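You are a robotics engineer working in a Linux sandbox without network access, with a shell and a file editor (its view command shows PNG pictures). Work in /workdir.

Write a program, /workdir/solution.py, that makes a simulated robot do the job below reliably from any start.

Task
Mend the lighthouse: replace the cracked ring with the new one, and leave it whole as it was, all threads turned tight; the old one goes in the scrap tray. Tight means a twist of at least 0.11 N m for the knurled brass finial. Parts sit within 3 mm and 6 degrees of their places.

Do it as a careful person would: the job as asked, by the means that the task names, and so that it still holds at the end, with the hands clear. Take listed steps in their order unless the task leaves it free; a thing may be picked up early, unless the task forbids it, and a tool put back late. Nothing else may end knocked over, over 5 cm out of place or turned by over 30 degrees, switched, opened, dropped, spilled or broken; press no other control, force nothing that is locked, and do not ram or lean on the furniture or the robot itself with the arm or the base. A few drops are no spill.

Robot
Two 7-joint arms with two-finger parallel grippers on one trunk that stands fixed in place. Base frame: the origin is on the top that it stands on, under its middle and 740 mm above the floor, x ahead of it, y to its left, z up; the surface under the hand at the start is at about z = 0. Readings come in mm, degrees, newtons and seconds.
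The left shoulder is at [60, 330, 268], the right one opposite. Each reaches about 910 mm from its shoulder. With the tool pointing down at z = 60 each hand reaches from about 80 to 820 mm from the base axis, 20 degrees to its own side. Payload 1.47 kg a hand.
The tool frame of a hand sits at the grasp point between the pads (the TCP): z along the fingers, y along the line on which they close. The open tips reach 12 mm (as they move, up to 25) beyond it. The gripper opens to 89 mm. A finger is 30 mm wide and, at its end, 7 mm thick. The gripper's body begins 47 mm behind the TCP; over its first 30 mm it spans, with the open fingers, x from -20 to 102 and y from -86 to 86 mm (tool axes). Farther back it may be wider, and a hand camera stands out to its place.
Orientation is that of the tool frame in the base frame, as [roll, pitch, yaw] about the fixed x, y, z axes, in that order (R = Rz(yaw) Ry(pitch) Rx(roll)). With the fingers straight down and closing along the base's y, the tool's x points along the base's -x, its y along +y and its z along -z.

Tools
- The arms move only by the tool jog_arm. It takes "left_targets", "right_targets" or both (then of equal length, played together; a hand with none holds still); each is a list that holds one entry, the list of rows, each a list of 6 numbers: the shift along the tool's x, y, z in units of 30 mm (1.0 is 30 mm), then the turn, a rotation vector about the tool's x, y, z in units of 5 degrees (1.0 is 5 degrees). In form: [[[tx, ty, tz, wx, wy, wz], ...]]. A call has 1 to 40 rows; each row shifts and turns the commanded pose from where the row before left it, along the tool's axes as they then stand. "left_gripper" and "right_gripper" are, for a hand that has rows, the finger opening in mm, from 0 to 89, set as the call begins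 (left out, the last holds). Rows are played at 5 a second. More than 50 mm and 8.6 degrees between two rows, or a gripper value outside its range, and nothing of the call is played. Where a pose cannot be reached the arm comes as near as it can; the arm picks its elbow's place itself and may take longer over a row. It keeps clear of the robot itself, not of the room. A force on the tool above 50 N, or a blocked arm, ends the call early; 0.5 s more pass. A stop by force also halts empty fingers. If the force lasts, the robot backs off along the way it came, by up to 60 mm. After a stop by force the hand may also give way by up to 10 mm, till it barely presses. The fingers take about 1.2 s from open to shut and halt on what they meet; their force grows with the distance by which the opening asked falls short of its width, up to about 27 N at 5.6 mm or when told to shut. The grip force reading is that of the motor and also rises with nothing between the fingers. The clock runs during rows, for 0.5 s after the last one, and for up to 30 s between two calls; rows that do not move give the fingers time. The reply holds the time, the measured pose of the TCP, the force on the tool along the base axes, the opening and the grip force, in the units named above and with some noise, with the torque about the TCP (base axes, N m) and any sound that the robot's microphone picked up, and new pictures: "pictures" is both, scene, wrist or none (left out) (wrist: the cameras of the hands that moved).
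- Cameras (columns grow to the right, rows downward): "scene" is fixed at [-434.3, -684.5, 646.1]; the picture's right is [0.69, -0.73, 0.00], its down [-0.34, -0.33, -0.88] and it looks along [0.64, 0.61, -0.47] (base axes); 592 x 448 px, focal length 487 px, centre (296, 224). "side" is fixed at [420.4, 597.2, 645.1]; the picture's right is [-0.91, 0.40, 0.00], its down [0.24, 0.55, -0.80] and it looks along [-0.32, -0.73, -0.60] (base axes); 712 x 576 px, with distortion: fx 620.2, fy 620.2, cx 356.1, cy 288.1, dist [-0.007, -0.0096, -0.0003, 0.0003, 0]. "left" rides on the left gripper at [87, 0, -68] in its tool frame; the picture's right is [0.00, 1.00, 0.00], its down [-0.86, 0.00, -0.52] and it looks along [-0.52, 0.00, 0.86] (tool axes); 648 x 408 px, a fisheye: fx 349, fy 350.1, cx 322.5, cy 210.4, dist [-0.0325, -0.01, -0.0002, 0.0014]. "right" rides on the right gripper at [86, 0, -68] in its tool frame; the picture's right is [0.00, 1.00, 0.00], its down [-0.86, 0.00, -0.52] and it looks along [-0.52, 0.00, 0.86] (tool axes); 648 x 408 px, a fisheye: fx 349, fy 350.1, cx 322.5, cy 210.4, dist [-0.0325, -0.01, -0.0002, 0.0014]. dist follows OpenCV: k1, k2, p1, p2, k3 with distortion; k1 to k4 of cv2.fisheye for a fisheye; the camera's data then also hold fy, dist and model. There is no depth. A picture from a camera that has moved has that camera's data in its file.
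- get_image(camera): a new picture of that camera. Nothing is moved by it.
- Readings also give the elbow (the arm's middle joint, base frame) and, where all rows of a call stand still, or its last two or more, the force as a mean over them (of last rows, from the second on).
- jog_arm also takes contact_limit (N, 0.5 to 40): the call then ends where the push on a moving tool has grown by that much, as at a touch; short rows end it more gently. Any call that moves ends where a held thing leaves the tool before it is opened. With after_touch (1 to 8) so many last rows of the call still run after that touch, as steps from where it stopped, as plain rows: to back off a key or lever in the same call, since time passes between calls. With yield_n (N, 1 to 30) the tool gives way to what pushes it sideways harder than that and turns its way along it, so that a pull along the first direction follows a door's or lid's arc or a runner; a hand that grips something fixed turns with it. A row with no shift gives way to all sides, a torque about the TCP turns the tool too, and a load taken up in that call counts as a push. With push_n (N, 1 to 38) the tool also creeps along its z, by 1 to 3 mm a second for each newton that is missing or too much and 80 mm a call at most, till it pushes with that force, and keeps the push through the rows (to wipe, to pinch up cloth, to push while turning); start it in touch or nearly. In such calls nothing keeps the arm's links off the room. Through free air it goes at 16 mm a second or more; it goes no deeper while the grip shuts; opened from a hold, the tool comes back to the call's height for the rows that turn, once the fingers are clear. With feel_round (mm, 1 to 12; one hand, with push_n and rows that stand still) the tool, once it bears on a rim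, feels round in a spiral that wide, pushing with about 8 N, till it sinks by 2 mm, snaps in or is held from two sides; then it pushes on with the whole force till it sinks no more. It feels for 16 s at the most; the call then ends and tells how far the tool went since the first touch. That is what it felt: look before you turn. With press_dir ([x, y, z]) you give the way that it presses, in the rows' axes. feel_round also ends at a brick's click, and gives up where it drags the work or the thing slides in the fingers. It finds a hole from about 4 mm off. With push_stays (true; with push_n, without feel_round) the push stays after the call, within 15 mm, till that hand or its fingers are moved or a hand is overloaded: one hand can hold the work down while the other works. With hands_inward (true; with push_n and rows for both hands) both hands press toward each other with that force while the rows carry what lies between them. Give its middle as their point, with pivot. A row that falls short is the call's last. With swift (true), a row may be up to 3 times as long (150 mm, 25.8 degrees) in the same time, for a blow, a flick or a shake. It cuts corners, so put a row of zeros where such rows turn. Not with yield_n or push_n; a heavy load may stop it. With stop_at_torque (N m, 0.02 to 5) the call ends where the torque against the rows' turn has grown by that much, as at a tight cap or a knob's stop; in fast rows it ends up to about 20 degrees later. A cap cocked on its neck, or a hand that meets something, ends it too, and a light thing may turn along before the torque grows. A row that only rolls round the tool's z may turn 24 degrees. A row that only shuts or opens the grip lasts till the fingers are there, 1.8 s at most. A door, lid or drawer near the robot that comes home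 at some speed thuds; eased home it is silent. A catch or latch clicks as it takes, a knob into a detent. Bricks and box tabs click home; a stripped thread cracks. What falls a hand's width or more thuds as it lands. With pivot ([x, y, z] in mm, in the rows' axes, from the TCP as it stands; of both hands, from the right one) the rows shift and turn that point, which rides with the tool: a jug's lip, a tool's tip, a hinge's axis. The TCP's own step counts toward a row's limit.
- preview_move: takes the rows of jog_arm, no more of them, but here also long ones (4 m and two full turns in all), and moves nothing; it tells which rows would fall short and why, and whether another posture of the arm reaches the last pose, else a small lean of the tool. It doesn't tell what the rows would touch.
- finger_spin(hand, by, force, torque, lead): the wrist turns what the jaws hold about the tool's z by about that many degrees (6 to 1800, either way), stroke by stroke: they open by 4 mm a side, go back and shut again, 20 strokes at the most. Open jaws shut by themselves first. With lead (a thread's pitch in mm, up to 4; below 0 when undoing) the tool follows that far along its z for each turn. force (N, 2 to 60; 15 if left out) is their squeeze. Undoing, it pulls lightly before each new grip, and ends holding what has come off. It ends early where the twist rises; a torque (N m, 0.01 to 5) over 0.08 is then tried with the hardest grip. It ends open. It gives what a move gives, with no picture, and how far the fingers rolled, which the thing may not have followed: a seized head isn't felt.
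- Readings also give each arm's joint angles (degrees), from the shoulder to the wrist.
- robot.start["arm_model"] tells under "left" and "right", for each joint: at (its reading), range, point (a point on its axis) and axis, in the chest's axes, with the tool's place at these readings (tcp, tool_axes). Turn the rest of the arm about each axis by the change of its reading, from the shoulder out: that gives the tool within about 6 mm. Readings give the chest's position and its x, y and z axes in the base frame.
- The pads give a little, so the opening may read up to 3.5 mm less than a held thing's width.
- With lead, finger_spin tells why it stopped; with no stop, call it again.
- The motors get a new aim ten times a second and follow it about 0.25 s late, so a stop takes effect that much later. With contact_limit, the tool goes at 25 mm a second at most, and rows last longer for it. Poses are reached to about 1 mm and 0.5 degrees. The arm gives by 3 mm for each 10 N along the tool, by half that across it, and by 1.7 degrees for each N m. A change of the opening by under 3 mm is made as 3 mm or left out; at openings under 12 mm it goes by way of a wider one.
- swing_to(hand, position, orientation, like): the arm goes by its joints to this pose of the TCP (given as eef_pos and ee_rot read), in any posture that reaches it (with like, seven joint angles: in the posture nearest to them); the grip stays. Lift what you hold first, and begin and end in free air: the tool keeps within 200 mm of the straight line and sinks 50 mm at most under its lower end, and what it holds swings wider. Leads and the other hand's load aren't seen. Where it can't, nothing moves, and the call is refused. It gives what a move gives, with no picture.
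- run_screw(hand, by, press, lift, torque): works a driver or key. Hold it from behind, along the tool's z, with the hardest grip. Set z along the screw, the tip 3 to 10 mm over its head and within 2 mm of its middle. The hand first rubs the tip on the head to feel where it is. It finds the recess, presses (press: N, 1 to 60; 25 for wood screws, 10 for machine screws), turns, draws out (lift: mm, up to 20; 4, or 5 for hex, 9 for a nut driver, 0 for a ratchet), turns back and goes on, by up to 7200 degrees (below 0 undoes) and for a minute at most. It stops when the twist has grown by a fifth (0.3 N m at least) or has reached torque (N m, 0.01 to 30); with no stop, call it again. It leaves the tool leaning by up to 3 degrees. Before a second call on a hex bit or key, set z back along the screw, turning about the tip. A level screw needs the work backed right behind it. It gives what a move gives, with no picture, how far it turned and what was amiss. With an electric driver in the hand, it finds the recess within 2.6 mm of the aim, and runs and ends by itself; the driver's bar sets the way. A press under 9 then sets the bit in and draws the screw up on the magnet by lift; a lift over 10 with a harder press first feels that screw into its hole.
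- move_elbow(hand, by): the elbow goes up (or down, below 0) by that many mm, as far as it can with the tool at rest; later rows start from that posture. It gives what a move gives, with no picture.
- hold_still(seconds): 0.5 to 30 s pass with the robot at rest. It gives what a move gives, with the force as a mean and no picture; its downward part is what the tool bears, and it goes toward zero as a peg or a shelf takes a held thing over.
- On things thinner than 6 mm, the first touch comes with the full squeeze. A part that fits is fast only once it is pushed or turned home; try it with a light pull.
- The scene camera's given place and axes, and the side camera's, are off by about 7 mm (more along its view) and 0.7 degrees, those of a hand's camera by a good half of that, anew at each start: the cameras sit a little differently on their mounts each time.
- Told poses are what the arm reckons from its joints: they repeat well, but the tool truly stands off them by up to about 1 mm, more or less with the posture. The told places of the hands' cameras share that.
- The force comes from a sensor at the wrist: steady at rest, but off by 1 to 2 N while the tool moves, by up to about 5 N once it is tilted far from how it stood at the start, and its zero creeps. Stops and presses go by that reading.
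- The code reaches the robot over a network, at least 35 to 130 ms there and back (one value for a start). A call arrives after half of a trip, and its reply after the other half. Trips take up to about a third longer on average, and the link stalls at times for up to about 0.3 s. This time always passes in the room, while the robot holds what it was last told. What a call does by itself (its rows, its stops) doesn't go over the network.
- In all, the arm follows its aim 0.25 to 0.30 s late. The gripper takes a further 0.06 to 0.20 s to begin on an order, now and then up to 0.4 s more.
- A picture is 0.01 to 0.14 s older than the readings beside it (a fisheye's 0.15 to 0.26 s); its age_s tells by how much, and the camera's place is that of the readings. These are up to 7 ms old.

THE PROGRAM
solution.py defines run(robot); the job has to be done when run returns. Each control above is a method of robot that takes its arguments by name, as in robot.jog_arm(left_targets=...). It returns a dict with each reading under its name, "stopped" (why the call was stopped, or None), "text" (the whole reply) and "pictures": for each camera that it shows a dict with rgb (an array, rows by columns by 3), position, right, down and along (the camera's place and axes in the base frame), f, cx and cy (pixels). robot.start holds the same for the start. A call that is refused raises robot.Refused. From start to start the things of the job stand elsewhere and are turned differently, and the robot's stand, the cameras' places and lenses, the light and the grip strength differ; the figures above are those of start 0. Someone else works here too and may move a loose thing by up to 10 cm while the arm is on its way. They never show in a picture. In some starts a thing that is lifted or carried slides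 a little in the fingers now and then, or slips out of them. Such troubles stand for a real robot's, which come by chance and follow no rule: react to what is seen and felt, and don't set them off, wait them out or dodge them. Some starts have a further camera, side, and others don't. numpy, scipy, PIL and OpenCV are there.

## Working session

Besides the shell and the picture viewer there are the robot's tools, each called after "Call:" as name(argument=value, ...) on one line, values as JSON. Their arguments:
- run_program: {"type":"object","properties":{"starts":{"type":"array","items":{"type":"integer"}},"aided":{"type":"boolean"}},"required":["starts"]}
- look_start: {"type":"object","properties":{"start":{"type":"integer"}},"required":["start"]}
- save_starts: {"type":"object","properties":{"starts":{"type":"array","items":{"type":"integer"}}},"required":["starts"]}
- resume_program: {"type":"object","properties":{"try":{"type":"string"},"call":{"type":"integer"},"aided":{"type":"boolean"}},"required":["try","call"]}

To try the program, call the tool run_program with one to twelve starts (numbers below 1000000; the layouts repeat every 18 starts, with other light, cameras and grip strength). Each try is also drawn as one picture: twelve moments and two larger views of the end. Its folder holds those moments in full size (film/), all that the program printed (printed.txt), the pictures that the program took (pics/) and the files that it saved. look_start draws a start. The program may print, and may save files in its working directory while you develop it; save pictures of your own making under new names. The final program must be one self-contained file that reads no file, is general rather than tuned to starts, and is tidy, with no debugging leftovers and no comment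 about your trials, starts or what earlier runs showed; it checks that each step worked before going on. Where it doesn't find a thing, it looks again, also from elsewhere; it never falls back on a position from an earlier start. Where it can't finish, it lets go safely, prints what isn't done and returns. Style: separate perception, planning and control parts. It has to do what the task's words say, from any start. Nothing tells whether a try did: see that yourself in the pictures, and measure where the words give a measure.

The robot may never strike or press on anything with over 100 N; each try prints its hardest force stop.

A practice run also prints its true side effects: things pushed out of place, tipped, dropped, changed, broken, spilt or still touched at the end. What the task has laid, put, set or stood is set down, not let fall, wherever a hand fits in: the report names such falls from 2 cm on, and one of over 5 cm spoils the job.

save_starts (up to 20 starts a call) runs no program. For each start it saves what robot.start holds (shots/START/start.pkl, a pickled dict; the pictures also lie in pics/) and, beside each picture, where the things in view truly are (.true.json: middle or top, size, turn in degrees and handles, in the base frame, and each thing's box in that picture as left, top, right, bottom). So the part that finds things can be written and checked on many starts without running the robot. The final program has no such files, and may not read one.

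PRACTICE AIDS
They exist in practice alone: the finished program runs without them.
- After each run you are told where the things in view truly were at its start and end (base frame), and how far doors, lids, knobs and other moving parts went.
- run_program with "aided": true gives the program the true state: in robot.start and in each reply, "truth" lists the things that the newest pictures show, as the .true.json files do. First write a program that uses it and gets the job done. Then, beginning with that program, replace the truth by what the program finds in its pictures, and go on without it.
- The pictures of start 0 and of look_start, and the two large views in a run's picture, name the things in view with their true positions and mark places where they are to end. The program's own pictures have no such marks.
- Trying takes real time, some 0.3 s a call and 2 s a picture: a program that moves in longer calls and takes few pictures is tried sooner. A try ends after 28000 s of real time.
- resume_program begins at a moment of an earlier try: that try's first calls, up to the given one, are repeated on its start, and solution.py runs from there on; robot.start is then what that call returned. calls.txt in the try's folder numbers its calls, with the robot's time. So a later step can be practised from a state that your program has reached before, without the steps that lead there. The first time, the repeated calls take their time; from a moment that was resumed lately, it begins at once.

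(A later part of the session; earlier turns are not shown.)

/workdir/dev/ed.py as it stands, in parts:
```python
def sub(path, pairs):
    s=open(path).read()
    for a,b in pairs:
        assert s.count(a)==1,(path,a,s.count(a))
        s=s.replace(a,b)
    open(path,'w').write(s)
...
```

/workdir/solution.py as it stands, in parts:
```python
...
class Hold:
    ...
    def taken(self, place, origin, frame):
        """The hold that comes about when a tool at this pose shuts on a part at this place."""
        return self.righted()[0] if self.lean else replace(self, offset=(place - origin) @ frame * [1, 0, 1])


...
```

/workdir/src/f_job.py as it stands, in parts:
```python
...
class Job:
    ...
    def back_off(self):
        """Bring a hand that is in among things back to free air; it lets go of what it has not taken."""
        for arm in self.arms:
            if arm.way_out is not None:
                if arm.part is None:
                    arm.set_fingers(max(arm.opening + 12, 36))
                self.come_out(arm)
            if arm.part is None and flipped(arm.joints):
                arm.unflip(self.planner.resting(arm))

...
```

```bash
cd /workdir && cat src/c_see.py
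```

```text
# ======================================================================================
# Perception
# ======================================================================================

CLIPPING = (246, 253)         # pixel values from which a channel may be and surely is overexposed


class Camera:
    """A hand's camera: its lens, and its place on the tool as corrected by calibration."""

    def __init__(self, picture, origin, frame):
        self.focal = np.array([picture['f'], picture.get('fy', picture['f'])])
        self.centre = np.array([picture['cx'], picture['cy']])
        self.dist = np.array(picture.get('dist', np.zeros(4)))
        self.told_place = (np.array(picture['position']) - origin) @ frame
        self.told_axes = np.array([picture[k] for k in ('right', 'down', 'along')]) @ frame
        self.correct(np.zeros(8))
        self.calibrated = False
        self.tint = None      # of the table, in this camera's pictures

    def correct(self, error):
        """Shift along and turn about the camera's axes, then the whole tool's lean off its readings."""
        self.place = self.told_place + error[:3] @ self.told_axes
        self.axes = Rotation.from_rotvec(error[3:6], degrees=True).as_matrix() @ self.told_axes
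        self.lean = Rotation.from_rotvec([*error[6:8], 0], degrees=True).as_matrix()

    def project(self, points):
        """Pixels of points that are given in the tool frame."""
        q = (points - self.place) @ self.axes.T
        off = np.maximum(np.linalg.norm(q[..., :2], axis=-1, keepdims=True), 1e-9)
        angle = np.minimum(np.arctan2(off, q[..., 2:]), 1.45)
        bent = angle * np.polyval(np.r_[self.dist[3::-1], 1], angle ** 2)
        return self.centre + self.focal * q[..., :2] * bent / off


def ramp(x, low, high):
    return np.clip((x - low) / (high - low), 0, 1)


def sample(image, uv):
    """Values of an image at pixel places of any shape; zero outside it."""
    flat = np.nan_to_num(uv, nan=-9).astype(np.float32).reshape(-1, uv.shape[-2], 2)
    values = cv2.remap(image, flat, None, cv2.INTER_LINEAR)
    return values.reshape(uv.shape[:-1] + image.shape[2:])


def tint_of(rgb):
    return np.log(rgb) - np.log(rgb).mean(-1, keepdims=True)


def commonest(rgb, weight):
    """The colour round which most of the weight of these colours gathers."""
    traits = np.column_stack([np.log(rgb).mean(1) / 0.15, tint_of(rgb) / 0.025])
    seeds = traits[np.argsort(-weight)[:len(traits) // 2][::max(1, len(traits) // 60)]]
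    for _ in range(3):
        votes = weight * np.exp(-0.5 * ((seeds[:, None] - traits) ** 2).sum(-1)) + 1e-30
        seeds = votes @ traits / votes.sum(1, keepdims=True)
    best = votes[np.argmax(votes.sum(1))]
    return np.exp(best @ np.log(rgb) / best.sum())


def unclipped(rgb, white):
    """Colours with each overexposed channel raised till it stands as high over this white as any other."""
    raised = white * (rgb / white).max(-1, keepdims=True)
    return rgb + ramp(np.float32(rgb), *CLIPPING) * (raised - rgb)


class View:
    """A picture taken from a known pose of the tool. Colours are relative to the table's."""

    def __init__(self, rgb, camera, origin, frame, opening):
        self.rgb, self.camera, self.origin, self.told_frame = rgb, camera, origin, frame
        self.clear = self._past_fingers(opening)
        white = self._table_colour()
        self._relative = unclipped(rgb, white) / white
        self._masks = {}

    @property
    def frame(self):
        return self.camera.lean @ self.told_frame

    @property
    def position(self):
        return self.origin + self.frame @ self.camera.place

    def project(self, points):
        return self.camera.project((points - self.origin) @ self.frame)

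    def hide(self, shape, origin, frame):
        """Leave out the part of the picture that this thing covers."""
        hull = cv2.convexHull(np.int32(self.project(origin + shape.body() @ frame.T)))
        cv2.fillConvexPoly(self.clear, hull, 0)
        cv2.polylines(self.clear, [hull], True, 0, 7)

    def _past_fingers(self, opening):
        """One where the picture shows the room, zero on the fingers and the lens's rim."""
        rows, columns = np.indices(self.rgb.shape[:2])
        cx, cy = self.camera.centre
        clear = np.float32(np.hypot(columns - cx, rows - cy) < 0.98 * self.camera.focal[0])
        for piece in finger_pieces(opening):
            cv2.fillConvexPoly(clear, cv2.convexHull(np.int32(self.camera.project(piece))), 0)
        return clear

    def _table_colour(self):
        """The commonest colour in the table's plane, in front of the robot and under a hand at work."""
        x, y = np.meshgrid(np.arange(-40, 620, 8.0), np.arange(-620, 620, 8.0))
        points = np.stack([x, y, 0 * x], -1)
        in_front = np.exp(-((x - 210) / 170) ** 2 - (y / 260) ** 2)
        below = np.exp(-((x - self.origin[0]) ** 2 + (y - self.origin[1]) ** 2) / 120 ** 2)
        likely = in_front + ramp(self.origin[2], 260, 200) * below
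        uv = self.project(points)
        seen = sample(self.clear, uv) > 0.99
        if seen.sum() < 50:
            return np.float32(np.median(self.rgb.reshape(-1, 3), 0))
        rgb = np.maximum(sample(self.rgb, uv)[seen], 1.0)
        weight = (likely * unit(self.position - points)[..., 2] ** 2)[seen] * (rgb.mean(1) > 60)
        if self.camera.tint is None:
            as_bright = np.exp(-(np.log(rgb / commonest(rgb, weight)).mean(1) / 0.25) ** 2)
            self.camera.tint = tint_of(commonest(rgb, weight * as_bright * (rgb.max(1) < CLIPPING[0])))
        rgb = unclipped(rgb, np.exp(self.camera.tint))
        as_tinted = np.exp(-((tint_of(rgb) - self.camera.tint) ** 2).sum(1) / 0.05 ** 2)
        return np.float32(commonest(rgb, weight * as_tinted))

    def colours(self, blur=0.6):
        return cv2.GaussianBlur(self._relative, (0, 0), blur)

    def edges_of(self, shape):
        """The image in which this shape's edges are sharpest."""
        colours = self.colours()
        return colours - colours.mean(2, keepdims=True) if shape.framed else colours

    def mask(self, colour):
        """How much each pixel looks like this colour, from 0 to 1."""
        if colour not in self._masks:
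            r, g, b = cv2.split(np.log(self.colours(0.8) + 0.04))
            warm, cool, level = r - g, b - g, (r + g + b) / 3
            rule = {
                'red': lambda: ramp(warm, 0.17, 0.37) * ramp(cool / np.maximum(warm, 0.1), -0.9, -0.5),
                'yellow': lambda: ramp(-cool, 0.17, 0.37) * ramp(warm + cool, 0.15, -0.05)
                * ramp(warm, -0.2, -0.1),
                'green': lambda: ramp(-warm, 0.12, 0.26) * ramp(cool, 0.22, 0.1),
                'blue': lambda: ramp(cool - warm, 0.28, 0.5) * ramp(cool, 0.08, 0.18),
                'dark': lambda: ramp(level, -0.5, -0.9) * ramp(np.hypot(warm, cool - 0.1), 0.36, 0.26),
                'grey': lambda: ramp(level, 0.0, -0.18) * ramp(cool - warm, 0.08, 0.18)
                * ramp(cool - warm, 0.6, 0.45) * ramp(cool, 0.02, 0.07),
            }[colour]
            self._masks[colour] = (rule() * self.clear).astype(np.float32)
        return self._masks[colour]

    def table(self):
        """One on the bare table: smooth patches that have its colour."""
        if 'table' not in self._masks:
            log = np.log(self.colours(1.5) + 0.04)
            level = log.mean(2)
            tint = np.linalg.norm(log - level[..., None], axis=2)
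            steep = np.hypot(cv2.Sobel(log, -1, 1, 0), cv2.Sobel(log, -1, 0, 1)).max(2) / 8
            plain = (steep < 0.014) & (tint < 0.08) & (abs(level) < 0.45) & (self.clear > 0)
            plain = cv2.morphologyEx(np.uint8(plain), cv2.MORPH_OPEN, np.ones((5, 5), np.uint8))
            count, patch = cv2.connectedComponents(plain, connectivity=4)
            size = np.bincount(patch.ravel(), minlength=count)
            typical = np.bincount(patch.ravel(), ((tint < 0.03) & (abs(level) < 0.2)).ravel(), count)
            good = (size > 2500) & (typical > 0.3 * size)
            good[0] = False
            self._masks['table'] = cv2.dilate(np.float32(good[patch]), np.ones((3, 3), np.uint8))
        return self._masks['table']


@dataclass
class Trace:
    """Points of a thing's outline in its own frame, and where a picture shows them."""
    view: View
    points: np.ndarray
    normals: np.ndarray       # outward, in the picture
    found: np.ndarray = None

    def offsets(self, origin, frame):
        uv = self.view.project(origin + self.points @ frame.T)
        return np.sum((uv - self.found) * self.normals, 1)


def closed_curve(view, points, origin, frame):
    uv = view.project(origin + points @ frame.T)
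    normals = unit(np.roll(uv, -1, 0) - np.roll(uv, 1, 0))[:, ::-1] * [1, -1]
    return points, normals * np.sign(np.sum((uv - uv.mean(0)) * normals))


def silhouette(view, body, origin, frame, count=72):
    """Evenly spaced points on the silhouette of a convex body, given by its corner points."""
    rays = origin + body @ frame.T - view.position
    rays = rays @ frame_along(unit(rays.mean(0)))
    flat = rays[:, :2] / rays[:, 2:]
    hull = cv2.convexHull(np.float32(flat * 1000), returnPoints=False).ravel()
    hull = np.r_[hull, hull[0]]
    along = np.r_[0, np.cumsum(np.linalg.norm(np.diff(flat[hull], axis=0), axis=1))]
    steps = np.linspace(0, along[-1], count, endpoint=False)
    points = np.column_stack([np.interp(steps, along, body[hull, k]) for k in range(3)])
    return closed_curve(view, points, origin, frame)


def outline(view, shape, origin, frame, marks=False):
    """The silhouette of a round thing, and with marks the circles on its top, where in view."""
    curves = [silhouette(view, shape.body(), origin, frame)]
    if marks and unit(view.position - origin - shape.height * frame[:, 2]) @ frame[:, 2] > 0.5:
        curves += [closed_curve(view, circle(r, z, 24 if r < 5 else 36), origin, frame)
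                   for r, z in shape.marks]
    points, normals = (np.vstack(part) for part in zip(*curves))
    uv = view.project(origin + points @ frame.T)
    seen = sample(view.clear, uv[:, None] + normals[:, None] * [[-3], [3]]).min(1) > 0.99
    return Trace(view, points[seen], normals[seen])


def snap(trace, image, origin, frame, reach):
    """Find the strongest edge across each point: a fall in a mask, any step in colours."""
    if not len(trace.points):
        return replace(trace, found=np.zeros((0, 2)))
    uv = trace.view.project(origin + trace.points @ frame.T)
    steps = np.arange(-reach - 1.25, reach + 1.26, 0.25)
    line = sample(image, uv[:, None] + trace.normals[:, None] * steps[:, None])
    fall = line[:, :-8] - line[:, 8:]
    fall, least = (fall, 0.15) if image.ndim == 2 else (np.linalg.norm(fall, axis=2), 0.04)
    peak, rows = np.argmax(fall, 1), np.arange(len(uv))
    good = (peak > 0) & (peak < fall.shape[1] - 1) & (fall[rows, peak] > least)
    near = np.clip(fall - 0.8 * fall[rows, peak][:, None], 0, None) * (
        abs(np.arange(fall.shape[1]) - peak[:, None]) <= 5) + 1e-9
    shift = near @ steps[4:-4] / near.sum(1)
    return Trace(trace.view, trace.points[good], trace.normals[good],
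                 (uv + trace.normals * shift[:, None])[good])


def contrast(trace, colour, origins, frame, depth):
    """For each origin: how well the colour lies inside the outline and not outside it."""
    if len(trace.points) < 12:
        return np.zeros(len(origins))
    mask = cv2.GaussianBlur(trace.view.mask(colour), (0, 0), depth / 2.5)
    uv = trace.view.project(origins[:, None] + trace.points @ frame.T)
    step = sample(mask, uv - depth * trace.normals) - sample(mask, uv + depth * trace.normals)
    return np.clip(step, -0.2, 1).sum(1) / max(len(trace.points), 40)


def refine(views, shape, pose_of, guess, slack, marks=True):
    """Fit the numbers from which pose_of makes (origin, frame) to the outline in the views.

    slack tells how far each number may well lie from the guess.
    """
    x = np.array(guess, float)
    for reach, fine in ((5, False), (2.5, True), (1.5, True)):
        pose = pose_of(x)
        traces = [snap(outline(v, shape, *pose, marks=fine and marks),
                       v.edges_of(shape) if fine else v.mask(shape.colour), *pose, reach) for v in views]

        def misfit(y):
            pose = pose_of(y)
            return np.concatenate([t.offsets(*pose) for t in traces] + [(y - guess) / slack])

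        x = least_squares(misfit, x, loss='cauchy', f_scale=0.7 if fine else 1.5, max_nfev=25).x
    return x


def agreement(view, shape, origin, frame):
    """How well a thing at this pose explains the picture, from 0 to 1."""
    trace = outline(view, shape, origin, frame)
    return float(contrast(trace, shape.colour, origin[None], frame, 3.0)[0])


def cover(view, shape, place):
    """The share of an upright thing's picture that has its colour."""
    inside = np.zeros(view.clear.shape, np.float32)
    cv2.fillConvexPoly(inside, cv2.convexHull(np.int32(view.project(place + shape.body()))), 1)
    return float(np.sum(inside * view.mask(shape.colour)) / max(np.sum(inside * view.clear), 200))


def square(reach, step):
    line = np.arange(-reach, reach + step / 2, step)
    x, y = np.meshgrid(line, line)
    return np.column_stack([x.ravel(), y.ravel(), 0 * x.ravel()])


@dataclass(frozen=True)
class Sighting:
    place: np.ndarray         # middle of the underside; under the middle of a fallen part
    score: float
    yaw: float = 0.0          # of an oblong thing, or that toward which a fallen part leans
    lean: float = 0.0


def fit_resting(views, shape, near, reach=16.0, lean=0.0, yaws=None):
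    """Find a thing that rests at a known height and lean, within reach of where it is expected."""
    if yaws is None:
        yaws = range(0, 180, 8) if any(shape.flats) else range(0, 360, 15) if lean % 180 else [0]
    shifts = square(reach, max(2.0, reach / 12))
    coarse = []
    for yaw in yaws:
        origin, frame = shape.resting(near, lean, yaw)
        score = sum(contrast(outline(view, shape, origin, frame), shape.colour, origin + shifts, frame, 4.0)
                    for view in views)
        coarse.append((score.max(), *(near + shifts[np.argmax(score)])[:2], yaw))

    def pose_of(x):
        return shape.resting(at(x, near[2]), lean, x[2])

    x = refine(views, shape, pose_of, max(coarse)[1:], np.array([10, 10, 10 if len(yaws) > 1 else 0.01]))
    return Sighting(at(x, near[2]), np.mean([agreement(view, shape, *pose_of(x)) for view in views]), x[2], lean)


def fit_any_rest(views, shape, near, reach, rests):
    """Find a thing and the one of these leans at which it rests; in doubt it is upright."""
    return max((fit_resting(views, shape, near, reach, lean) for lean in rests),
               key=lambda seen: seen.score - 0.04 * bool(seen.lean))


def fit_on_rod(view, shape, foot, lowest):
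    """Find how high a part sits on the rod."""
    level = np.eye(3)
    origins = np.array([at(foot, z) for z in np.arange(lowest - 4, ROD_TOP + 2, 1.0)])
    score = [contrast(outline(view, shape, origin, level), shape.colour, origin[None], level, 3.0)[0]
             for origin in origins]
    place = refine([view], shape, lambda x: (x, level), origins[np.argmax(score)], np.array([0.1, 0.1, 5]))
    return Sighting(place, agreement(view, shape, place, level))


PLAN_STEP = 4.0
PLAN = np.stack(np.meshgrid(np.arange(-100, 760, PLAN_STEP), np.arange(-800, 800, PLAN_STEP), 0.0,
                            indexing='ij'), -1)[:, :, 0]


def from_above(view, image, z=0.0):
    """An image of this view, laid out as a plan of the level z."""
    return sample(image, view.project(PLAN + z * UP))


def band_mean(plan, inner, outer):
    """Mean of a plan between two radii round each of its points."""
    n = int(outer / PLAN_STEP)
    radius = PLAN_STEP * np.hypot(*np.mgrid[-n:n + 1, -n:n + 1])
    band = np.float32((radius >= inner) & (radius <= outer))
    return cv2.filter2D(plan, -1, band / band.sum(), borderType=cv2.BORDER_CONSTANT)


def search(view, shape, rests, count=3):
    """Likely places of a thing on the table: its colour and outline, with bare table round it."""
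    r = shape.radius
    colour = from_above(view, view.mask(shape.colour), shape.height / 2)
    inside = band_mean(colour, shape.bare, max(0.7 * r, 1.2 * shape.bare))
    alone = 1 - band_mean(colour, r + 22, r + 40)
    on_table = ramp(band_mean(from_above(view, view.table()), r + 15, r + 70), 0.1, 0.4)
    promise = inside * alone * on_table
    sightings = []
    while len(sightings) < count and promise.max() > 0.15:
        cell = np.unravel_index(np.argmax(promise), promise.shape)
        seen = fit_any_rest([view], shape, PLAN[cell], max(12, r / 2), rests)
        shown = 0.7 if shape.framed and seen.lean else 1.0      # lying, it turns its trim to the camera
        sightings.append(replace(seen, score=seen.score / shown * on_table[cell]))
        promise[np.linalg.norm(PLAN - PLAN[cell], axis=2) < r + 20] = 0
    return sorted(sightings, key=lambda seen: -seen.score)


def window_votes(view, place):
    """For each whole degree of a quarter turn: how well a ring's windows fit there."""
    angle, z = np.meshgrid(np.arange(360.0), WINDOW_HEIGHTS)
    radius = np.interp(z, *np.transpose(RING.shape.profile)[::-1]) + 0.7
    points = place + heading(angle) * radius[..., None] + z[..., None] * UP
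    uv = view.project(points)
    facing = np.sum(unit(heading(angle) + 0.13 * UP) * unit(view.position - points), -1)
    weight = (ramp(facing, 0.25, 0.5) * (sample(view.clear, uv) > 0.99)).mean(0)
    colours = np.log(sample(view.colours(), uv) + 0.04)
    red, level = (colours[..., 0] - colours[..., 1]).mean(0), colours.mean(2).min(0)

    def mean(values, first, last):
        return np.mean([np.roll(values, -k) for k in range(first, last + 1)], 0)

    inside = mean(red, -9, 9)
    gain = np.minimum(mean(red, -17, -11), mean(red, 11, 17)) - inside
    glazed = 0.25 + 0.75 * ramp(mean(level, -4, 4), -0.5, -1.1)
    return (np.clip(gain, 0, None) * glazed * mean(weight, -12, 12)).reshape(4, 90).sum(0)


def window_yaw(votes):
    """The yaw that the votes favour, or None where they are too weak."""
    peak = int(np.argmax(votes))
    if votes[peak] < 0.04:
        return None
    off = wrap(np.arange(90) - peak, 90)
    weight = np.clip(votes - 0.5 * votes[peak], 0, None) * (abs(off) < 12)
    return float(peak + weight @ off / weight.sum())


def bar_yaw(view, bars, place):
    """The yaw of one of the bars round an upright part, or None where they do not show."""
    angle = np.arange(360.0)
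    uv = view.project(place + bars.radius * heading(angle) + np.array(bars.heights)[:, None, None] * UP)
    facing = bars.side * heading(angle) @ unit(at(view.position - place, 0))
    weight = ramp(facing, 0.3, 0.9) * (sample(view.clear, uv).min(0) > 0.99)
    if weight.sum() < 40:
        return None
    blue = np.log(sample(view.colours(), uv)[..., 2] + 0.04).mean(0)
    blue -= np.average(blue, weights=weight)
    wave = np.average(blue * np.exp(1j * bars.count * np.radians(angle)), weights=weight)
    return np.degrees(np.angle(wave)) / bars.count if abs(wave) > 0.02 else None


class TableMap:
    """Where bare table has been seen."""

    def __init__(self):
        self.bare = np.zeros(PLAN.shape[:2], np.float32)

    def add(self, view):
        steep = unit(view.position - PLAN)[..., 2] > 0.6
        self.bare = np.maximum(self.bare, from_above(view, view.table()) * steep)

    def room(self, known):
        """A plan of the distance to the nearest large unknown area, below zero in one; known lists (place, radius)."""
        unknown = self.bare < 0.5
        for place, radius in known:
            unknown &= np.linalg.norm(PLAN[..., :2] - place[:2], axis=2) > radius
        unknown = cv2.morphologyEx(np.uint8(unknown), cv2.MORPH_OPEN, np.ones((7, 7), np.uint8))
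        outside, inside = (cv2.distanceTransform(area, cv2.DIST_L2, 3) for area in (1 - unknown, unknown))
        return (outside - inside) * PLAN_STEP


def read_plan(plan, points):
    cells = np.int32(np.round((points[..., :2] - PLAN[0, 0, :2]) / PLAN_STEP))
    cells = np.clip(cells, 0, np.array(plan.shape) - 1)
    return plan[cells[..., 0], cells[..., 1]]


def retrace(view, shape, place):
    """The edges that a picture shows close to the silhouette of an upright thing."""
    return snap(outline(view, shape, place, np.eye(3)), view.edges_of(shape), place, np.eye(3), 2)


def calibrate(views, near, stack):
    """Correct a camera's mount from its views of the lighthouse; returns the rod's foot.

    stack lists the parts on the rod that help, being nearer to the camera than the rock.
    """
    camera, level = views[0].camera, np.eye(3)
    things = [(SEA, 0)] + [(kind.shape, kind.seat) for kind in stack]
    traces = []
    for view in views:
        foot = fit_resting([view], SEA, near, reach=30).place
        for shape, z in things:
            start = fit_resting([view], shape, at(foot, z), reach=10).place
            place = refine([view], shape, lambda x: (x, level), start, np.array([10, 10, 10.0]))
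            if agreement(view, shape, place, level) > 0.3:
                traces.append((retrace(view, shape, place), z))
    if sum(z == 0 for _, z in traces) < 3:
        raise Trouble('the rock shows in too few pictures to calibrate the camera')
    x = expected = np.r_[np.zeros(8), near[:2]]
    slack = np.array([2.2, 2.2, 5, 0.3, 0.3, 0.3, 0.1, 0.1, 50, 50])

    def misfit(y):
        camera.correct(y[:8])
        offsets = np.concatenate([trace.offsets(at(y[8:], z), level) for trace, z in traces])
        return np.r_[offsets / (1 + (offsets / 0.6) ** 2) ** 0.25, (y - expected) / slack]

    for _ in range(3):
        x = least_squares(misfit, x).x
        scatter = np.median(abs(misfit(x)))
        traces = [(retrace(view, shape, at(x[8:], z)), z) for view in views for shape, z in things]
    if scatter > 0.55:
        camera.correct(np.zeros(8))
        raise Trouble('the pictures of the rock disagree')
    camera.calibrated = True
    return at(x[8:], 0)


def fit_held(view, last):
    """The hold that a picture of the held part shows, and the agreement there."""
    shape = last.kind.shape
    sight = unit((last.offset - shape.height / 2 * UP - view.camera.place) * [1, 0, 1])
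    ways = np.array([np.cross([0, 1, 0], sight), [0, 1, 0], sight])

    def hold_of(x):
        return replace(last, offset=last.offset + x[:3] @ ways, tilt=last.tilt + x[3])

    def pose_of(x):
        return hold_of(x).pose(view.origin, view.frame)

    shifts = square(12, 1.0)[:, [0, 2, 1]]
    coarse = []
    for lean in (0, -8, 8, -16, 16):
        origin, frame = pose_of(np.array([0, 0, 0, lean]))
        score = contrast(outline(view, shape, origin, frame), shape.colour,
                         origin + shifts @ ways @ view.frame.T, frame, 4.0)
        score -= 0.004 * (abs(shifts[:, 0]) + abs(lean)) + 10 / shape.radius ** 2 * abs(shifts[:, 2]) \
            + 0.3 * ramp((shifts @ ways)[:, 2], -1.5, -6)
        coarse.append((score.max(), *shifts[np.argmax(score)], lean))
    x = refine([view], shape, pose_of, max(coarse)[1:], np.array([3, 1, (shape.radius / 22) ** 3, 3]))
    return hold_of(x), agreement(view, shape, *pose_of(x))


def fit_slid(view, last):
    """As fit_held, for a part whose sheen blurs its outline: only its slide along its own axis is read."""
    shape = last.kind.shape

    def hold_of(x):
        return replace(last, offset=last.offset - x[0] * hand_frame(0, last.tilt)[2])

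    def pose_of(x):
        return hold_of(x).pose(view.origin, view.frame)

    slide = max(np.arange(-2, 10.1, 0.5), key=lambda s: agreement(view, shape, *pose_of([s])) - 0.02 * abs(s))
    x = refine([view], shape, pose_of, [slide], 3.0)
    return hold_of(x), agreement(view, shape, *pose_of(x))


def shows_something(view, place, radius):
    """Whether any of the job's things shows on the table round this place."""
    points = np.stack([place + circle(r, 8) for r in np.arange(5, radius, 5)])
    uv = view.project(points)
    coloured = sum(view.mask(colour) for colour in ('red', 'yellow', 'green', 'blue', 'grey', 'dark'))
    return np.mean(sample(coloured * view.clear, uv) > 0.7) > 0.03
```

```bash
cd /workdir && python3 - <<'E'
exec(open('dev/ed.py').read())
sub('src/f_job.py', [('''        """Bring a hand that is in among things back to free air; it lets go of what it has not taken."""
''', '''        """Bring a hand that is in among things back to free air; it lets go of what it has not taken.

        A flipped wrist is turned back as soon as its hand is empty.
        """
''')])
E
./build.sh && awk 'length>120' solution.py | wc -l && python3 -m pyflakes solution.py 2>&1 | head; cp solution.py dev/final_v4.py; rm -rf dev/src_ctx12; cp -r src dev/src_ctx12; grep -n "open(\|pickle\|truth\|/workdir" solution.py
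```

```text
2044 lines
0
python3.13: No module named pyflakes
```

Call:
run_program(starts=[225,226,227,228,229,230,231,232,233,234,235,236])

```text
start 225: the program ran to its end; ended at 710 s after 386 calls; force stops 0; side effects: none; picture: runs/064_start225/film.png
truly, at the start (base frame, mm): new ring middle [124.0, 21.0, 15.0], turned 125.0 degrees; railed gallery middle [190.0, -100.0, 92.0], turned -90.0 degrees; lighthouse lantern middle [190.0, -100.0, 103.0], turned -90.0 degrees; lighthouse roof middle [190.0, -100.0, 127.0], turned -90.0 degrees; knurled brass finial middle [190.0, -100.0, 148.0], turned -90.0 degrees; cracked ring middle [190.0, -100.0, 67.0], turned -90.0 degrees; mayak scrap top [250.0, 236.0, 4.0], turned -119.0 degrees; leaflet middle [456.0, -409.0, 133.0], turned -104.0 degrees; scrap tray middle [250.0, 236.0, 13.0], turned -119.0 degrees; lighthouse rock middle [190.0, -100.0, 73.0], turned -90.0 degrees; glue bottle middle [595.0, 300.0, 60.0], turned -90.0 degrees
truly, at the end (base frame, mm): new ring middle [191.0, -101.0, 67.0], turned -180.0 degrees; railed gallery middle [191.0, -100.0, 92.0], turned -89.0 degrees; lighthouse lantern middle [191.0, -100.0, 103.0], turned -89.0 degrees; lighthouse roof middle [190.0, -101.0, 127.0], turned -89.0 degrees; knurled brass finial middle [191.0, -100.0, 148.0], turned 84.0 degrees; cracked ring middle [250.0, 237.0, 19.0], turned -162.0 degrees; mayak scrap top [250.0, 236.0, 4.0], turned -119.0 degrees; leaflet middle [456.0, -409.0, 133.0], turned -104.0 degrees; glue bottle middle [595.0, 300.0, 60.0], turned -90.0 degrees; paint pot middle [585.0, 400.0, 26.0], turned -60.0 degrees; scrap tray middle [250.0, 236.0, 13.0], turned -119.0 degrees
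The finial bore a twist of 0.15 N m.
The lighthouse is mended.

start 226: the program ran to its end; ended at 723 s after 377 calls; force stops 0; side effects: none; picture: runs/064_start226/film.png
truly, at the start (base frame, mm): new ring middle [244.0, 142.0, 15.0], turned 5.0 degrees; railed gallery middle [290.0, 276.0, 92.0], turned 45.0 degrees; lighthouse lantern middle [290.0, 276.0, 103.0], turned 45.0 degrees; lighthouse roof middle [290.0, 276.0, 127.0], turned 45.0 degrees; knurled brass finial middle [290.0, 276.0, 148.0], turned 45.0 degrees; cracked ring middle [290.0, 276.0, 67.0], turned 45.0 degrees; mayak scrap top [70.0, 156.0, 4.0], turned 27.0 degrees; leaflet middle [381.0, 675.0, 133.0], turned 60.0 degrees; lighthouse rock middle [290.0, 276.0, 73.0], turned 45.0 degrees
truly, at the end (base frame, mm): new ring middle [290.0, 276.0, 67.0], turned 46.0 degrees; railed gallery middle [290.0, 277.0, 92.0], turned 45.0 degrees; lighthouse lantern middle [290.0, 277.0, 103.0], turned 45.0 degrees; lighthouse roof middle [290.0, 276.0, 127.0], turned 45.0 degrees; knurled brass finial middle [290.0, 276.0, 148.0], turned -142.0 degrees; cracked ring middle [71.0, 157.0, 19.0], turned 74.0 degrees; mayak scrap top [70.0, 156.0, 4.0], turned 27.0 degrees; leaflet middle [381.0, 675.0, 133.0], turned 60.0 degrees
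The finial bore a twist of 0.15 N m.
The lighthouse is mended.

start 227: the program ran to its end; ended at 717 s after 369 calls; force stops 0; side effects: none; picture: runs/064_start227/film.png
truly, at the start (base frame, mm): new ring middle [267.0, 54.0, 15.0], turned 136.0 degrees; railed gallery middle [240.0, -50.0, 92.0], turned -90.0 degrees; lighthouse lantern middle [240.0, -50.0, 103.0], turned -90.0 degrees; lighthouse roof middle [240.0, -50.0, 127.0], turned -90.0 degrees; knurled brass finial middle [240.0, -50.0, 148.0], turned -90.0 degrees; cracked ring middle [240.0, -50.0, 67.0], turned -90.0 degrees; mayak scrap top [134.0, 123.0, 4.0], turned -108.0 degrees; leaflet middle [471.0, -277.0, 133.0], turned -99.0 degrees; lighthouse rock middle [240.0, -50.0, 73.0], turned -90.0 degrees; scrap tray middle [134.0, 123.0, 13.0], turned -108.0 degrees
truly, at the end (base frame, mm): new ring middle [240.0, -51.0, 67.0], turned 90.0 degrees; railed gallery middle [240.0, -51.0, 92.0], turned -90.0 degrees; lighthouse lantern middle [240.0, -50.0, 103.0], turned -91.0 degrees; lighthouse roof middle [240.0, -50.0, 127.0], turned -90.0 degrees; knurled brass finial middle [240.0, -50.0, 148.0], turned 81.0 degrees; cracked ring middle [134.0, 124.0, 19.0], turned -174.0 degrees; mayak scrap top [134.0, 123.0, 4.0], turned -108.0 degrees; leaflet middle [471.0, -277.0, 133.0], turned -99.0 degrees; glue bottle middle [645.0, 350.0, 60.0], turned -90.0 degrees; paint pot middle [635.0, 450.0, 26.0], turned -60.0 degrees
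The finial bore a twist of 0.15 N m.
The lighthouse is mended.

start 228: the program ran to its end; ended at 814 s after 399 calls; force stops 0; side effects: none; picture: runs/064_start228/film.png
truly, at the start (base frame, mm): new ring middle [142.0, 13.0, 15.0], turned -152.0 degrees; railed gallery middle [190.0, -100.0, 92.0], turned -90.0 degrees; lighthouse lantern middle [190.0, -100.0, 103.0], turned -90.0 degrees; lighthouse roof middle [190.0, -100.0, 127.0], turned -90.0 degrees; knurled brass finial middle [190.0, -100.0, 148.0], turned -90.0 degrees; cracked ring middle [190.0, -100.0, 67.0], turned -90.0 degrees; mayak scrap top [288.0, 227.0, 4.0], turned -96.0 degrees; leaflet middle [513.0, -259.0, 133.0], turned -79.0 degrees; scrap tray middle [288.0, 227.0, 13.0], turned -96.0 degrees; lighthouse rock middle [190.0, -100.0, 73.0], turned -90.0 degrees; glue bottle middle [595.0, 300.0, 60.0], turned -90.0 degrees
truly, at the end (base frame, mm): new ring middle [190.0, -101.0, 67.0], turned -180.0 degrees; railed gallery middle [190.0, -100.0, 92.0], turned -90.0 degrees; lighthouse lantern middle [190.0, -100.0, 103.0], turned -90.0 degrees; lighthouse roof middle [190.0, -100.0, 127.0], turned -89.0 degrees; knurled brass finial middle [190.0, -100.0, 148.0], turned 84.0 degrees; cracked ring middle [288.0, 227.0, 19.0], turned -145.0 degrees; mayak scrap top [288.0, 227.0, 4.0], turned -96.0 degrees; leaflet middle [513.0, -259.0, 133.0], turned -79.0 degrees; glue bottle middle [595.0, 300.0, 60.0], turned -90.0 degrees; paint pot middle [585.0, 400.0, 26.0], turned -60.0 degrees; scrap tray middle [288.0, 227.0, 13.0], turned -96.0 degrees
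The finial bore a twist of 0.15 N m.
The lighthouse is mended.

start 229: the program ran to its end; ended at 731 s after 379 calls; force stops 0; side effects: none; picture: runs/064_start229/film.png
truly, at the start (base frame, mm): new ring middle [106.0, 68.0, 15.0], turned -168.0 degrees; railed gallery middle [190.0, -50.0, 92.0], turned -90.0 degrees; lighthouse lantern middle [190.0, -50.0, 103.0], turned -90.0 degrees; lighthouse roof middle [190.0, -50.0, 127.0], turned -90.0 degrees; knurled brass finial middle [190.0, -50.0, 148.0], turned -90.0 degrees; cracked ring middle [190.0, -50.0, 67.0], turned -90.0 degrees; mayak scrap top [266.0, 168.0, 4.0], turned -59.0 degrees; leaflet middle [491.0, -230.0, 133.0], turned -108.0 degrees; scrap tray middle [266.0, 168.0, 13.0], turned -59.0 degrees; lighthouse rock middle [190.0, -50.0, 73.0], turned -90.0 degrees
truly, at the end (base frame, mm): new ring middle [190.0, -51.0, 67.0], turned 179.0 degrees; railed gallery middle [190.0, -51.0, 92.0], turned -90.0 degrees; lighthouse lantern middle [190.0, -50.0, 103.0], turned -91.0 degrees; lighthouse roof middle [190.0, -50.0, 127.0], turned -90.0 degrees; knurled brass finial middle [190.0, -50.0, 148.0], turned 76.0 degrees; cracked ring middle [266.0, 167.0, 19.0], turned -126.0 degrees; mayak scrap top [266.0, 168.0, 4.0], turned -59.0 degrees; leaflet middle [491.0, -230.0, 133.0], turned -108.0 degrees; glue bottle middle [595.0, 350.0, 60.0], turned -90.0 degrees; paint pot middle [585.0, 450.0, 26.0], turned -60.0 degrees
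The finial bore a twist of 0.15 N m.
The lighthouse is mended.

start 230: the program ran to its end; ended at 734 s after 395 calls; force stops 0; side effects: none; picture: runs/064_start230/film.png
truly, at the start (base frame, mm): new ring middle [126.0, 61.0, 15.0], turned -158.0 degrees; railed gallery middle [190.0, -100.0, 92.0], turned -90.0 degrees; lighthouse lantern middle [190.0, -100.0, 103.0], turned -90.0 degrees; lighthouse roof middle [190.0, -100.0, 127.0], turned -90.0 degrees; knurled brass finial middle [190.0, -100.0, 148.0], turned -90.0 degrees; cracked ring middle [190.0, -100.0, 67.0], turned -90.0 degrees; mayak scrap top [317.0, 170.0, 4.0], turned -53.0 degrees; leaflet middle [490.0, -311.0, 133.0], turned -108.0 degrees; scrap tray middle [317.0, 170.0, 13.0], turned -53.0 degrees; lighthouse rock middle [190.0, -100.0, 73.0], turned -90.0 degrees; glue bottle middle [595.0, 300.0, 60.0], turned -90.0 degrees
truly, at the end (base frame, mm): new ring middle [190.0, -101.0, 67.0], turned 179.0 degrees; railed gallery middle [189.0, -101.0, 92.0], turned -88.0 degrees; lighthouse lantern middle [189.0, -101.0, 103.0], turned -89.0 degrees; lighthouse roof middle [189.0, -101.0, 127.0], turned -90.0 degrees; knurled brass finial middle [189.0, -100.0, 148.0], turned 82.0 degrees; cracked ring middle [317.0, 170.0, 19.0], turned -139.0 degrees; mayak scrap top [317.0, 170.0, 4.0], turned -53.0 degrees; leaflet middle [490.0, -311.0, 133.0], turned -108.0 degrees; glue bottle middle [595.0, 300.0, 60.0], turned -90.0 degrees; paint pot middle [585.0, 400.0, 26.0], turned -60.0 degrees; scrap tray middle [317.0, 170.0, 13.0], turned -53.0 degrees
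Trying again: the hand touched something on its way down.
Trying again: the gallery is not where it was.
The finial bore a twist of 0.15 N m.
The lighthouse is mended.

start 231: the program ran to its end; ended at 794 s after 413 calls; force stops 0; side effects: none; picture: runs/064_start231/film.png
truly, at the start (base frame, mm): new ring middle [140.0, 67.0, 15.0], turned -4.0 degrees; railed gallery middle [190.0, -100.0, 92.0], turned -90.0 degrees; lighthouse lantern middle [190.0, -100.0, 103.0], turned -90.0 degrees; lighthouse roof middle [190.0, -100.0, 127.0], turned -90.0 degrees; knurled brass finial middle [190.0, -100.0, 148.0], turned -90.0 degrees; cracked ring middle [190.0, -100.0, 67.0], turned -90.0 degrees; mayak scrap top [309.0, 123.0, 4.0], turned -57.0 degrees; leaflet middle [524.0, -293.0, 133.0], turned -94.0 degrees; scrap tray middle [309.0, 123.0, 13.0], turned -57.0 degrees; lighthouse rock middle [190.0, -100.0, 73.0], turned -90.0 degrees
truly, at the end (base frame, mm): new ring middle [190.0, -99.0, 67.0], turned 0.0 degrees; railed gallery middle [190.0, -100.0, 92.0], turned -90.0 degrees; lighthouse lantern middle [190.0, -99.0, 103.0], turned -90.0 degrees; lighthouse roof middle [190.0, -100.0, 127.0], turned -92.0 degrees; knurled brass finial middle [190.0, -100.0, 148.0], turned 83.0 degrees; cracked ring middle [309.0, 123.0, 19.0], turned -136.0 degrees; mayak scrap top [309.0, 123.0, 4.0], turned -57.0 degrees; leaflet middle [524.0, -293.0, 133.0], turned -94.0 degrees; glue bottle middle [595.0, 300.0, 60.0], turned -90.0 degrees; paint pot middle [585.0, 400.0, 26.0], turned -60.0 degrees
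Trying again: the roof is not where it was.
The finial bore a twist of 0.15 N m.
The lighthouse is mended.

start 232: the program ran to its end; ended at 493 s after 383 calls; force stops 0; side effects: none; picture: runs/064_start232/film.png
truly, at the start (base frame, mm): new ring middle [285.0, 103.0, 15.0], turned -78.0 degrees; railed gallery middle [240.0, -50.0, 92.0], turned -90.0 degrees; lighthouse lantern middle [240.0, -50.0, 103.0], turned -90.0 degrees; lighthouse roof middle [240.0, -50.0, 127.0], turned -90.0 degrees; knurled brass finial middle [240.0, -50.0, 148.0], turned -90.0 degrees; cracked ring middle [240.0, -50.0, 67.0], turned -90.0 degrees; mayak scrap top [142.0, 134.0, 4.0], turned -81.0 degrees; leaflet middle [528.0, -284.0, 133.0], turned -95.0 degrees; lighthouse rock middle [240.0, -50.0, 73.0], turned -90.0 degrees; scrap tray middle [142.0, 134.0, 13.0], turned -81.0 degrees
truly, at the end (base frame, mm): new ring middle [285.0, 103.0, 15.0], turned -78.0 degrees; railed gallery middle [240.0, -50.0, 92.0], turned -90.0 degrees; lighthouse lantern middle [240.0, -50.0, 103.0], turned -90.0 degrees; lighthouse roof middle [240.0, -50.0, 127.0], turned -90.0 degrees; knurled brass finial middle [383.0, 130.0, -18.0], turned 161.0 degrees; cracked ring middle [240.0, -50.0, 67.0], turned -90.0 degrees; mayak scrap top [142.0, 134.0, 4.0], turned -81.0 degrees; leaflet middle [528.0, -284.0, 133.0], turned -95.0 degrees; glue bottle middle [645.0, 350.0, 60.0], turned -90.0 degrees
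Trying again: the finial has left the fingers.
Trying again: the finial is nowhere to be seen.
Trying again: the finial is nowhere to be seen.
Trying again: the finial is nowhere to be seen.
Trying again: the finial is nowhere to be seen.
Trying again: the finial is nowhere to be seen.
Trying again: the finial is nowhere to be seen.
Trying again: the finial is nowhere to be seen.
Giving up: a step failed too often.
Not done: the cracked ring is not in the scrap tray; the new ring is not on the lighthouse; the finial is not on the lighthouse; the finial has not been tightened.

start 233: the program ran to its end; ended at 738 s after 385 calls; force stops 0; side effects: none; picture: runs/064_start233/film.png
truly, at the start (base frame, mm): new ring middle [244.0, 77.0, 15.0], turned -56.0 degrees; railed gallery middle [240.0, -50.0, 92.0], turned -90.0 degrees; lighthouse lantern middle [240.0, -50.0, 103.0], turned -90.0 degrees; lighthouse roof middle [240.0, -50.0, 127.0], turned -90.0 degrees; knurled brass finial middle [240.0, -50.0, 148.0], turned -90.0 degrees; cracked ring middle [240.0, -50.0, 67.0], turned -90.0 degrees; mayak scrap top [220.0, 241.0, 4.0], turned -97.0 degrees; leaflet middle [462.0, -241.0, 133.0], turned -100.0 degrees; scrap tray middle [220.0, 241.0, 13.0], turned -97.0 degrees; lighthouse rock middle [240.0, -50.0, 73.0], turned -90.0 degrees
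truly, at the end (base frame, mm): new ring middle [239.0, -49.0, 67.0], turned -87.0 degrees; railed gallery middle [239.0, -49.0, 92.0], turned -93.0 degrees; lighthouse lantern middle [239.0, -49.0, 103.0], turned -90.0 degrees; lighthouse roof middle [240.0, -50.0, 127.0], turned -97.0 degrees; knurled brass finial middle [240.0, -50.0, 148.0], turned 83.0 degrees; cracked ring middle [220.0, 240.0, 19.0], turned 149.0 degrees; mayak scrap top [220.0, 241.0, 4.0], turned -97.0 degrees; leaflet middle [462.0, -241.0, 133.0], turned -100.0 degrees; glue bottle middle [645.0, 350.0, 60.0], turned -90.0 degrees; scrap tray middle [220.0, 241.0, 13.0], turned -97.0 degrees
The finial bore a twist of 0.15 N m.
The lighthouse is mended.

start 234: the program ran to its end; ended at 791 s after 411 calls; force stops 0; side effects: none; picture: runs/064_start234/film.png
truly, at the start (base frame, mm): new ring middle [93.0, -13.0, 15.0], turned -164.0 degrees; railed gallery middle [140.0, -150.0, 92.0], turned -90.0 degrees; lighthouse lantern middle [140.0, -150.0, 103.0], turned -90.0 degrees; lighthouse roof middle [140.0, -150.0, 127.0], turned -90.0 degrees; knurled brass finial middle [140.0, -150.0, 148.0], turned -90.0 degrees; cracked ring middle [140.0, -150.0, 67.0], turned -90.0 degrees; leaflet middle [464.0, -373.0, 133.0], turned -101.0 degrees; glue bottle middle [545.0, 250.0, 60.0], turned -90.0 degrees
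truly, at the end (base frame, mm): new ring middle [140.0, -150.0, 67.0], turned -89.0 degrees; railed gallery middle [140.0, -149.0, 92.0], turned -90.0 degrees; lighthouse lantern middle [140.0, -150.0, 103.0], turned -90.0 degrees; lighthouse roof middle [140.0, -150.0, 127.0], turned -90.0 degrees; knurled brass finial middle [140.0, -150.0, 148.0], turned 123.0 degrees; cracked ring middle [106.0, 159.0, 19.0], turned 167.0 degrees; mayak scrap top [106.0, 160.0, 4.0], turned -55.0 degrees; leaflet middle [464.0, -373.0, 133.0], turned -101.0 degrees; paint pot middle [535.0, 350.0, 26.0], turned -60.0 degrees; glue bottle middle [545.0, 250.0, 60.0], turned -90.0 degrees
The finial bore a twist of 0.15 N m.
The lighthouse is mended.

start 235: the program ran to its end; ended at 760 s after 410 calls; force stops 0; side effects: none; picture: runs/064_start235/film.png
truly, at the start (base frame, mm): new ring middle [136.0, -13.0, 15.0], turned -21.0 degrees; railed gallery middle [190.0, -100.0, 92.0], turned -90.0 degrees; lighthouse lantern middle [190.0, -100.0, 103.0], turned -90.0 degrees; lighthouse roof middle [190.0, -100.0, 127.0], turned -90.0 degrees; knurled brass finial middle [190.0, -100.0, 148.0], turned -90.0 degrees; cracked ring middle [190.0, -100.0, 67.0], turned -90.0 degrees; mayak scrap top [98.0, 125.0, 4.0], turned 166.0 degrees; leaflet middle [508.0, -251.0, 133.0], turned -99.0 degrees; lighthouse rock middle [190.0, -100.0, 73.0], turned -90.0 degrees
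truly, at the end (base frame, mm): new ring middle [190.0, -101.0, 67.0], turned 1.0 degrees; railed gallery middle [191.0, -101.0, 92.0], turned -90.0 degrees; lighthouse lantern middle [191.0, -100.0, 103.0], turned -89.0 degrees; lighthouse roof middle [190.0, -101.0, 127.0], turned -86.0 degrees; knurled brass finial middle [190.0, -100.0, 148.0], turned 83.0 degrees; cracked ring middle [96.0, 125.0, 19.0], turned 155.0 degrees; mayak scrap top [98.0, 125.0, 4.0], turned 166.0 degrees; leaflet middle [508.0, -251.0, 133.0], turned -99.0 degrees; glue bottle middle [595.0, 300.0, 60.0], turned -90.0 degrees; paint pot middle [585.0, 400.0, 26.0], turned -60.0 degrees
The finial bore a twist of 0.15 N m.
The lighthouse is mended.

start 236: the program ran to its end; ended at 759 s after 416 calls; force stops 0; side effects: none; picture: runs/064_start236/film.png
truly, at the start (base frame, mm): new ring middle [103.0, 112.0, 15.0], turned 68.0 degrees; railed gallery middle [219.0, 134.0, 92.0], turned 45.0 degrees; lighthouse lantern middle [219.0, 134.0, 103.0], turned 45.0 degrees; lighthouse roof middle [219.0, 134.0, 127.0], turned 45.0 degrees; knurled brass finial middle [219.0, 134.0, 148.0], turned 45.0 degrees; cracked ring middle [219.0, 134.0, 67.0], turned 45.0 degrees; mayak scrap top [107.0, -166.0, 4.0], turned 65.0 degrees; leaflet middle [378.0, 495.0, 133.0], turned 50.0 degrees; lighthouse rock middle [219.0, 134.0, 73.0], turned 45.0 degrees
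truly, at the end (base frame, mm): new ring middle [219.0, 135.0, 67.0], turned 46.0 degrees; railed gallery middle [219.0, 134.0, 92.0], turned 46.0 degrees; lighthouse lantern middle [219.0, 134.0, 103.0], turned 46.0 degrees; lighthouse roof middle [219.0, 134.0, 127.0], turned 46.0 degrees; knurled brass finial middle [219.0, 134.0, 148.0], turned 39.0 degrees; cracked ring middle [109.0, -166.0, 19.0], turned 166.0 degrees; mayak scrap top [107.0, -166.0, 4.0], turned 65.0 degrees; leaflet middle [378.0, 495.0, 133.0], turned 50.0 degrees
Trying again: the finial is not where it was.
The finial bore a twist of 0.15 N m.
The lighthouse is mended.
```

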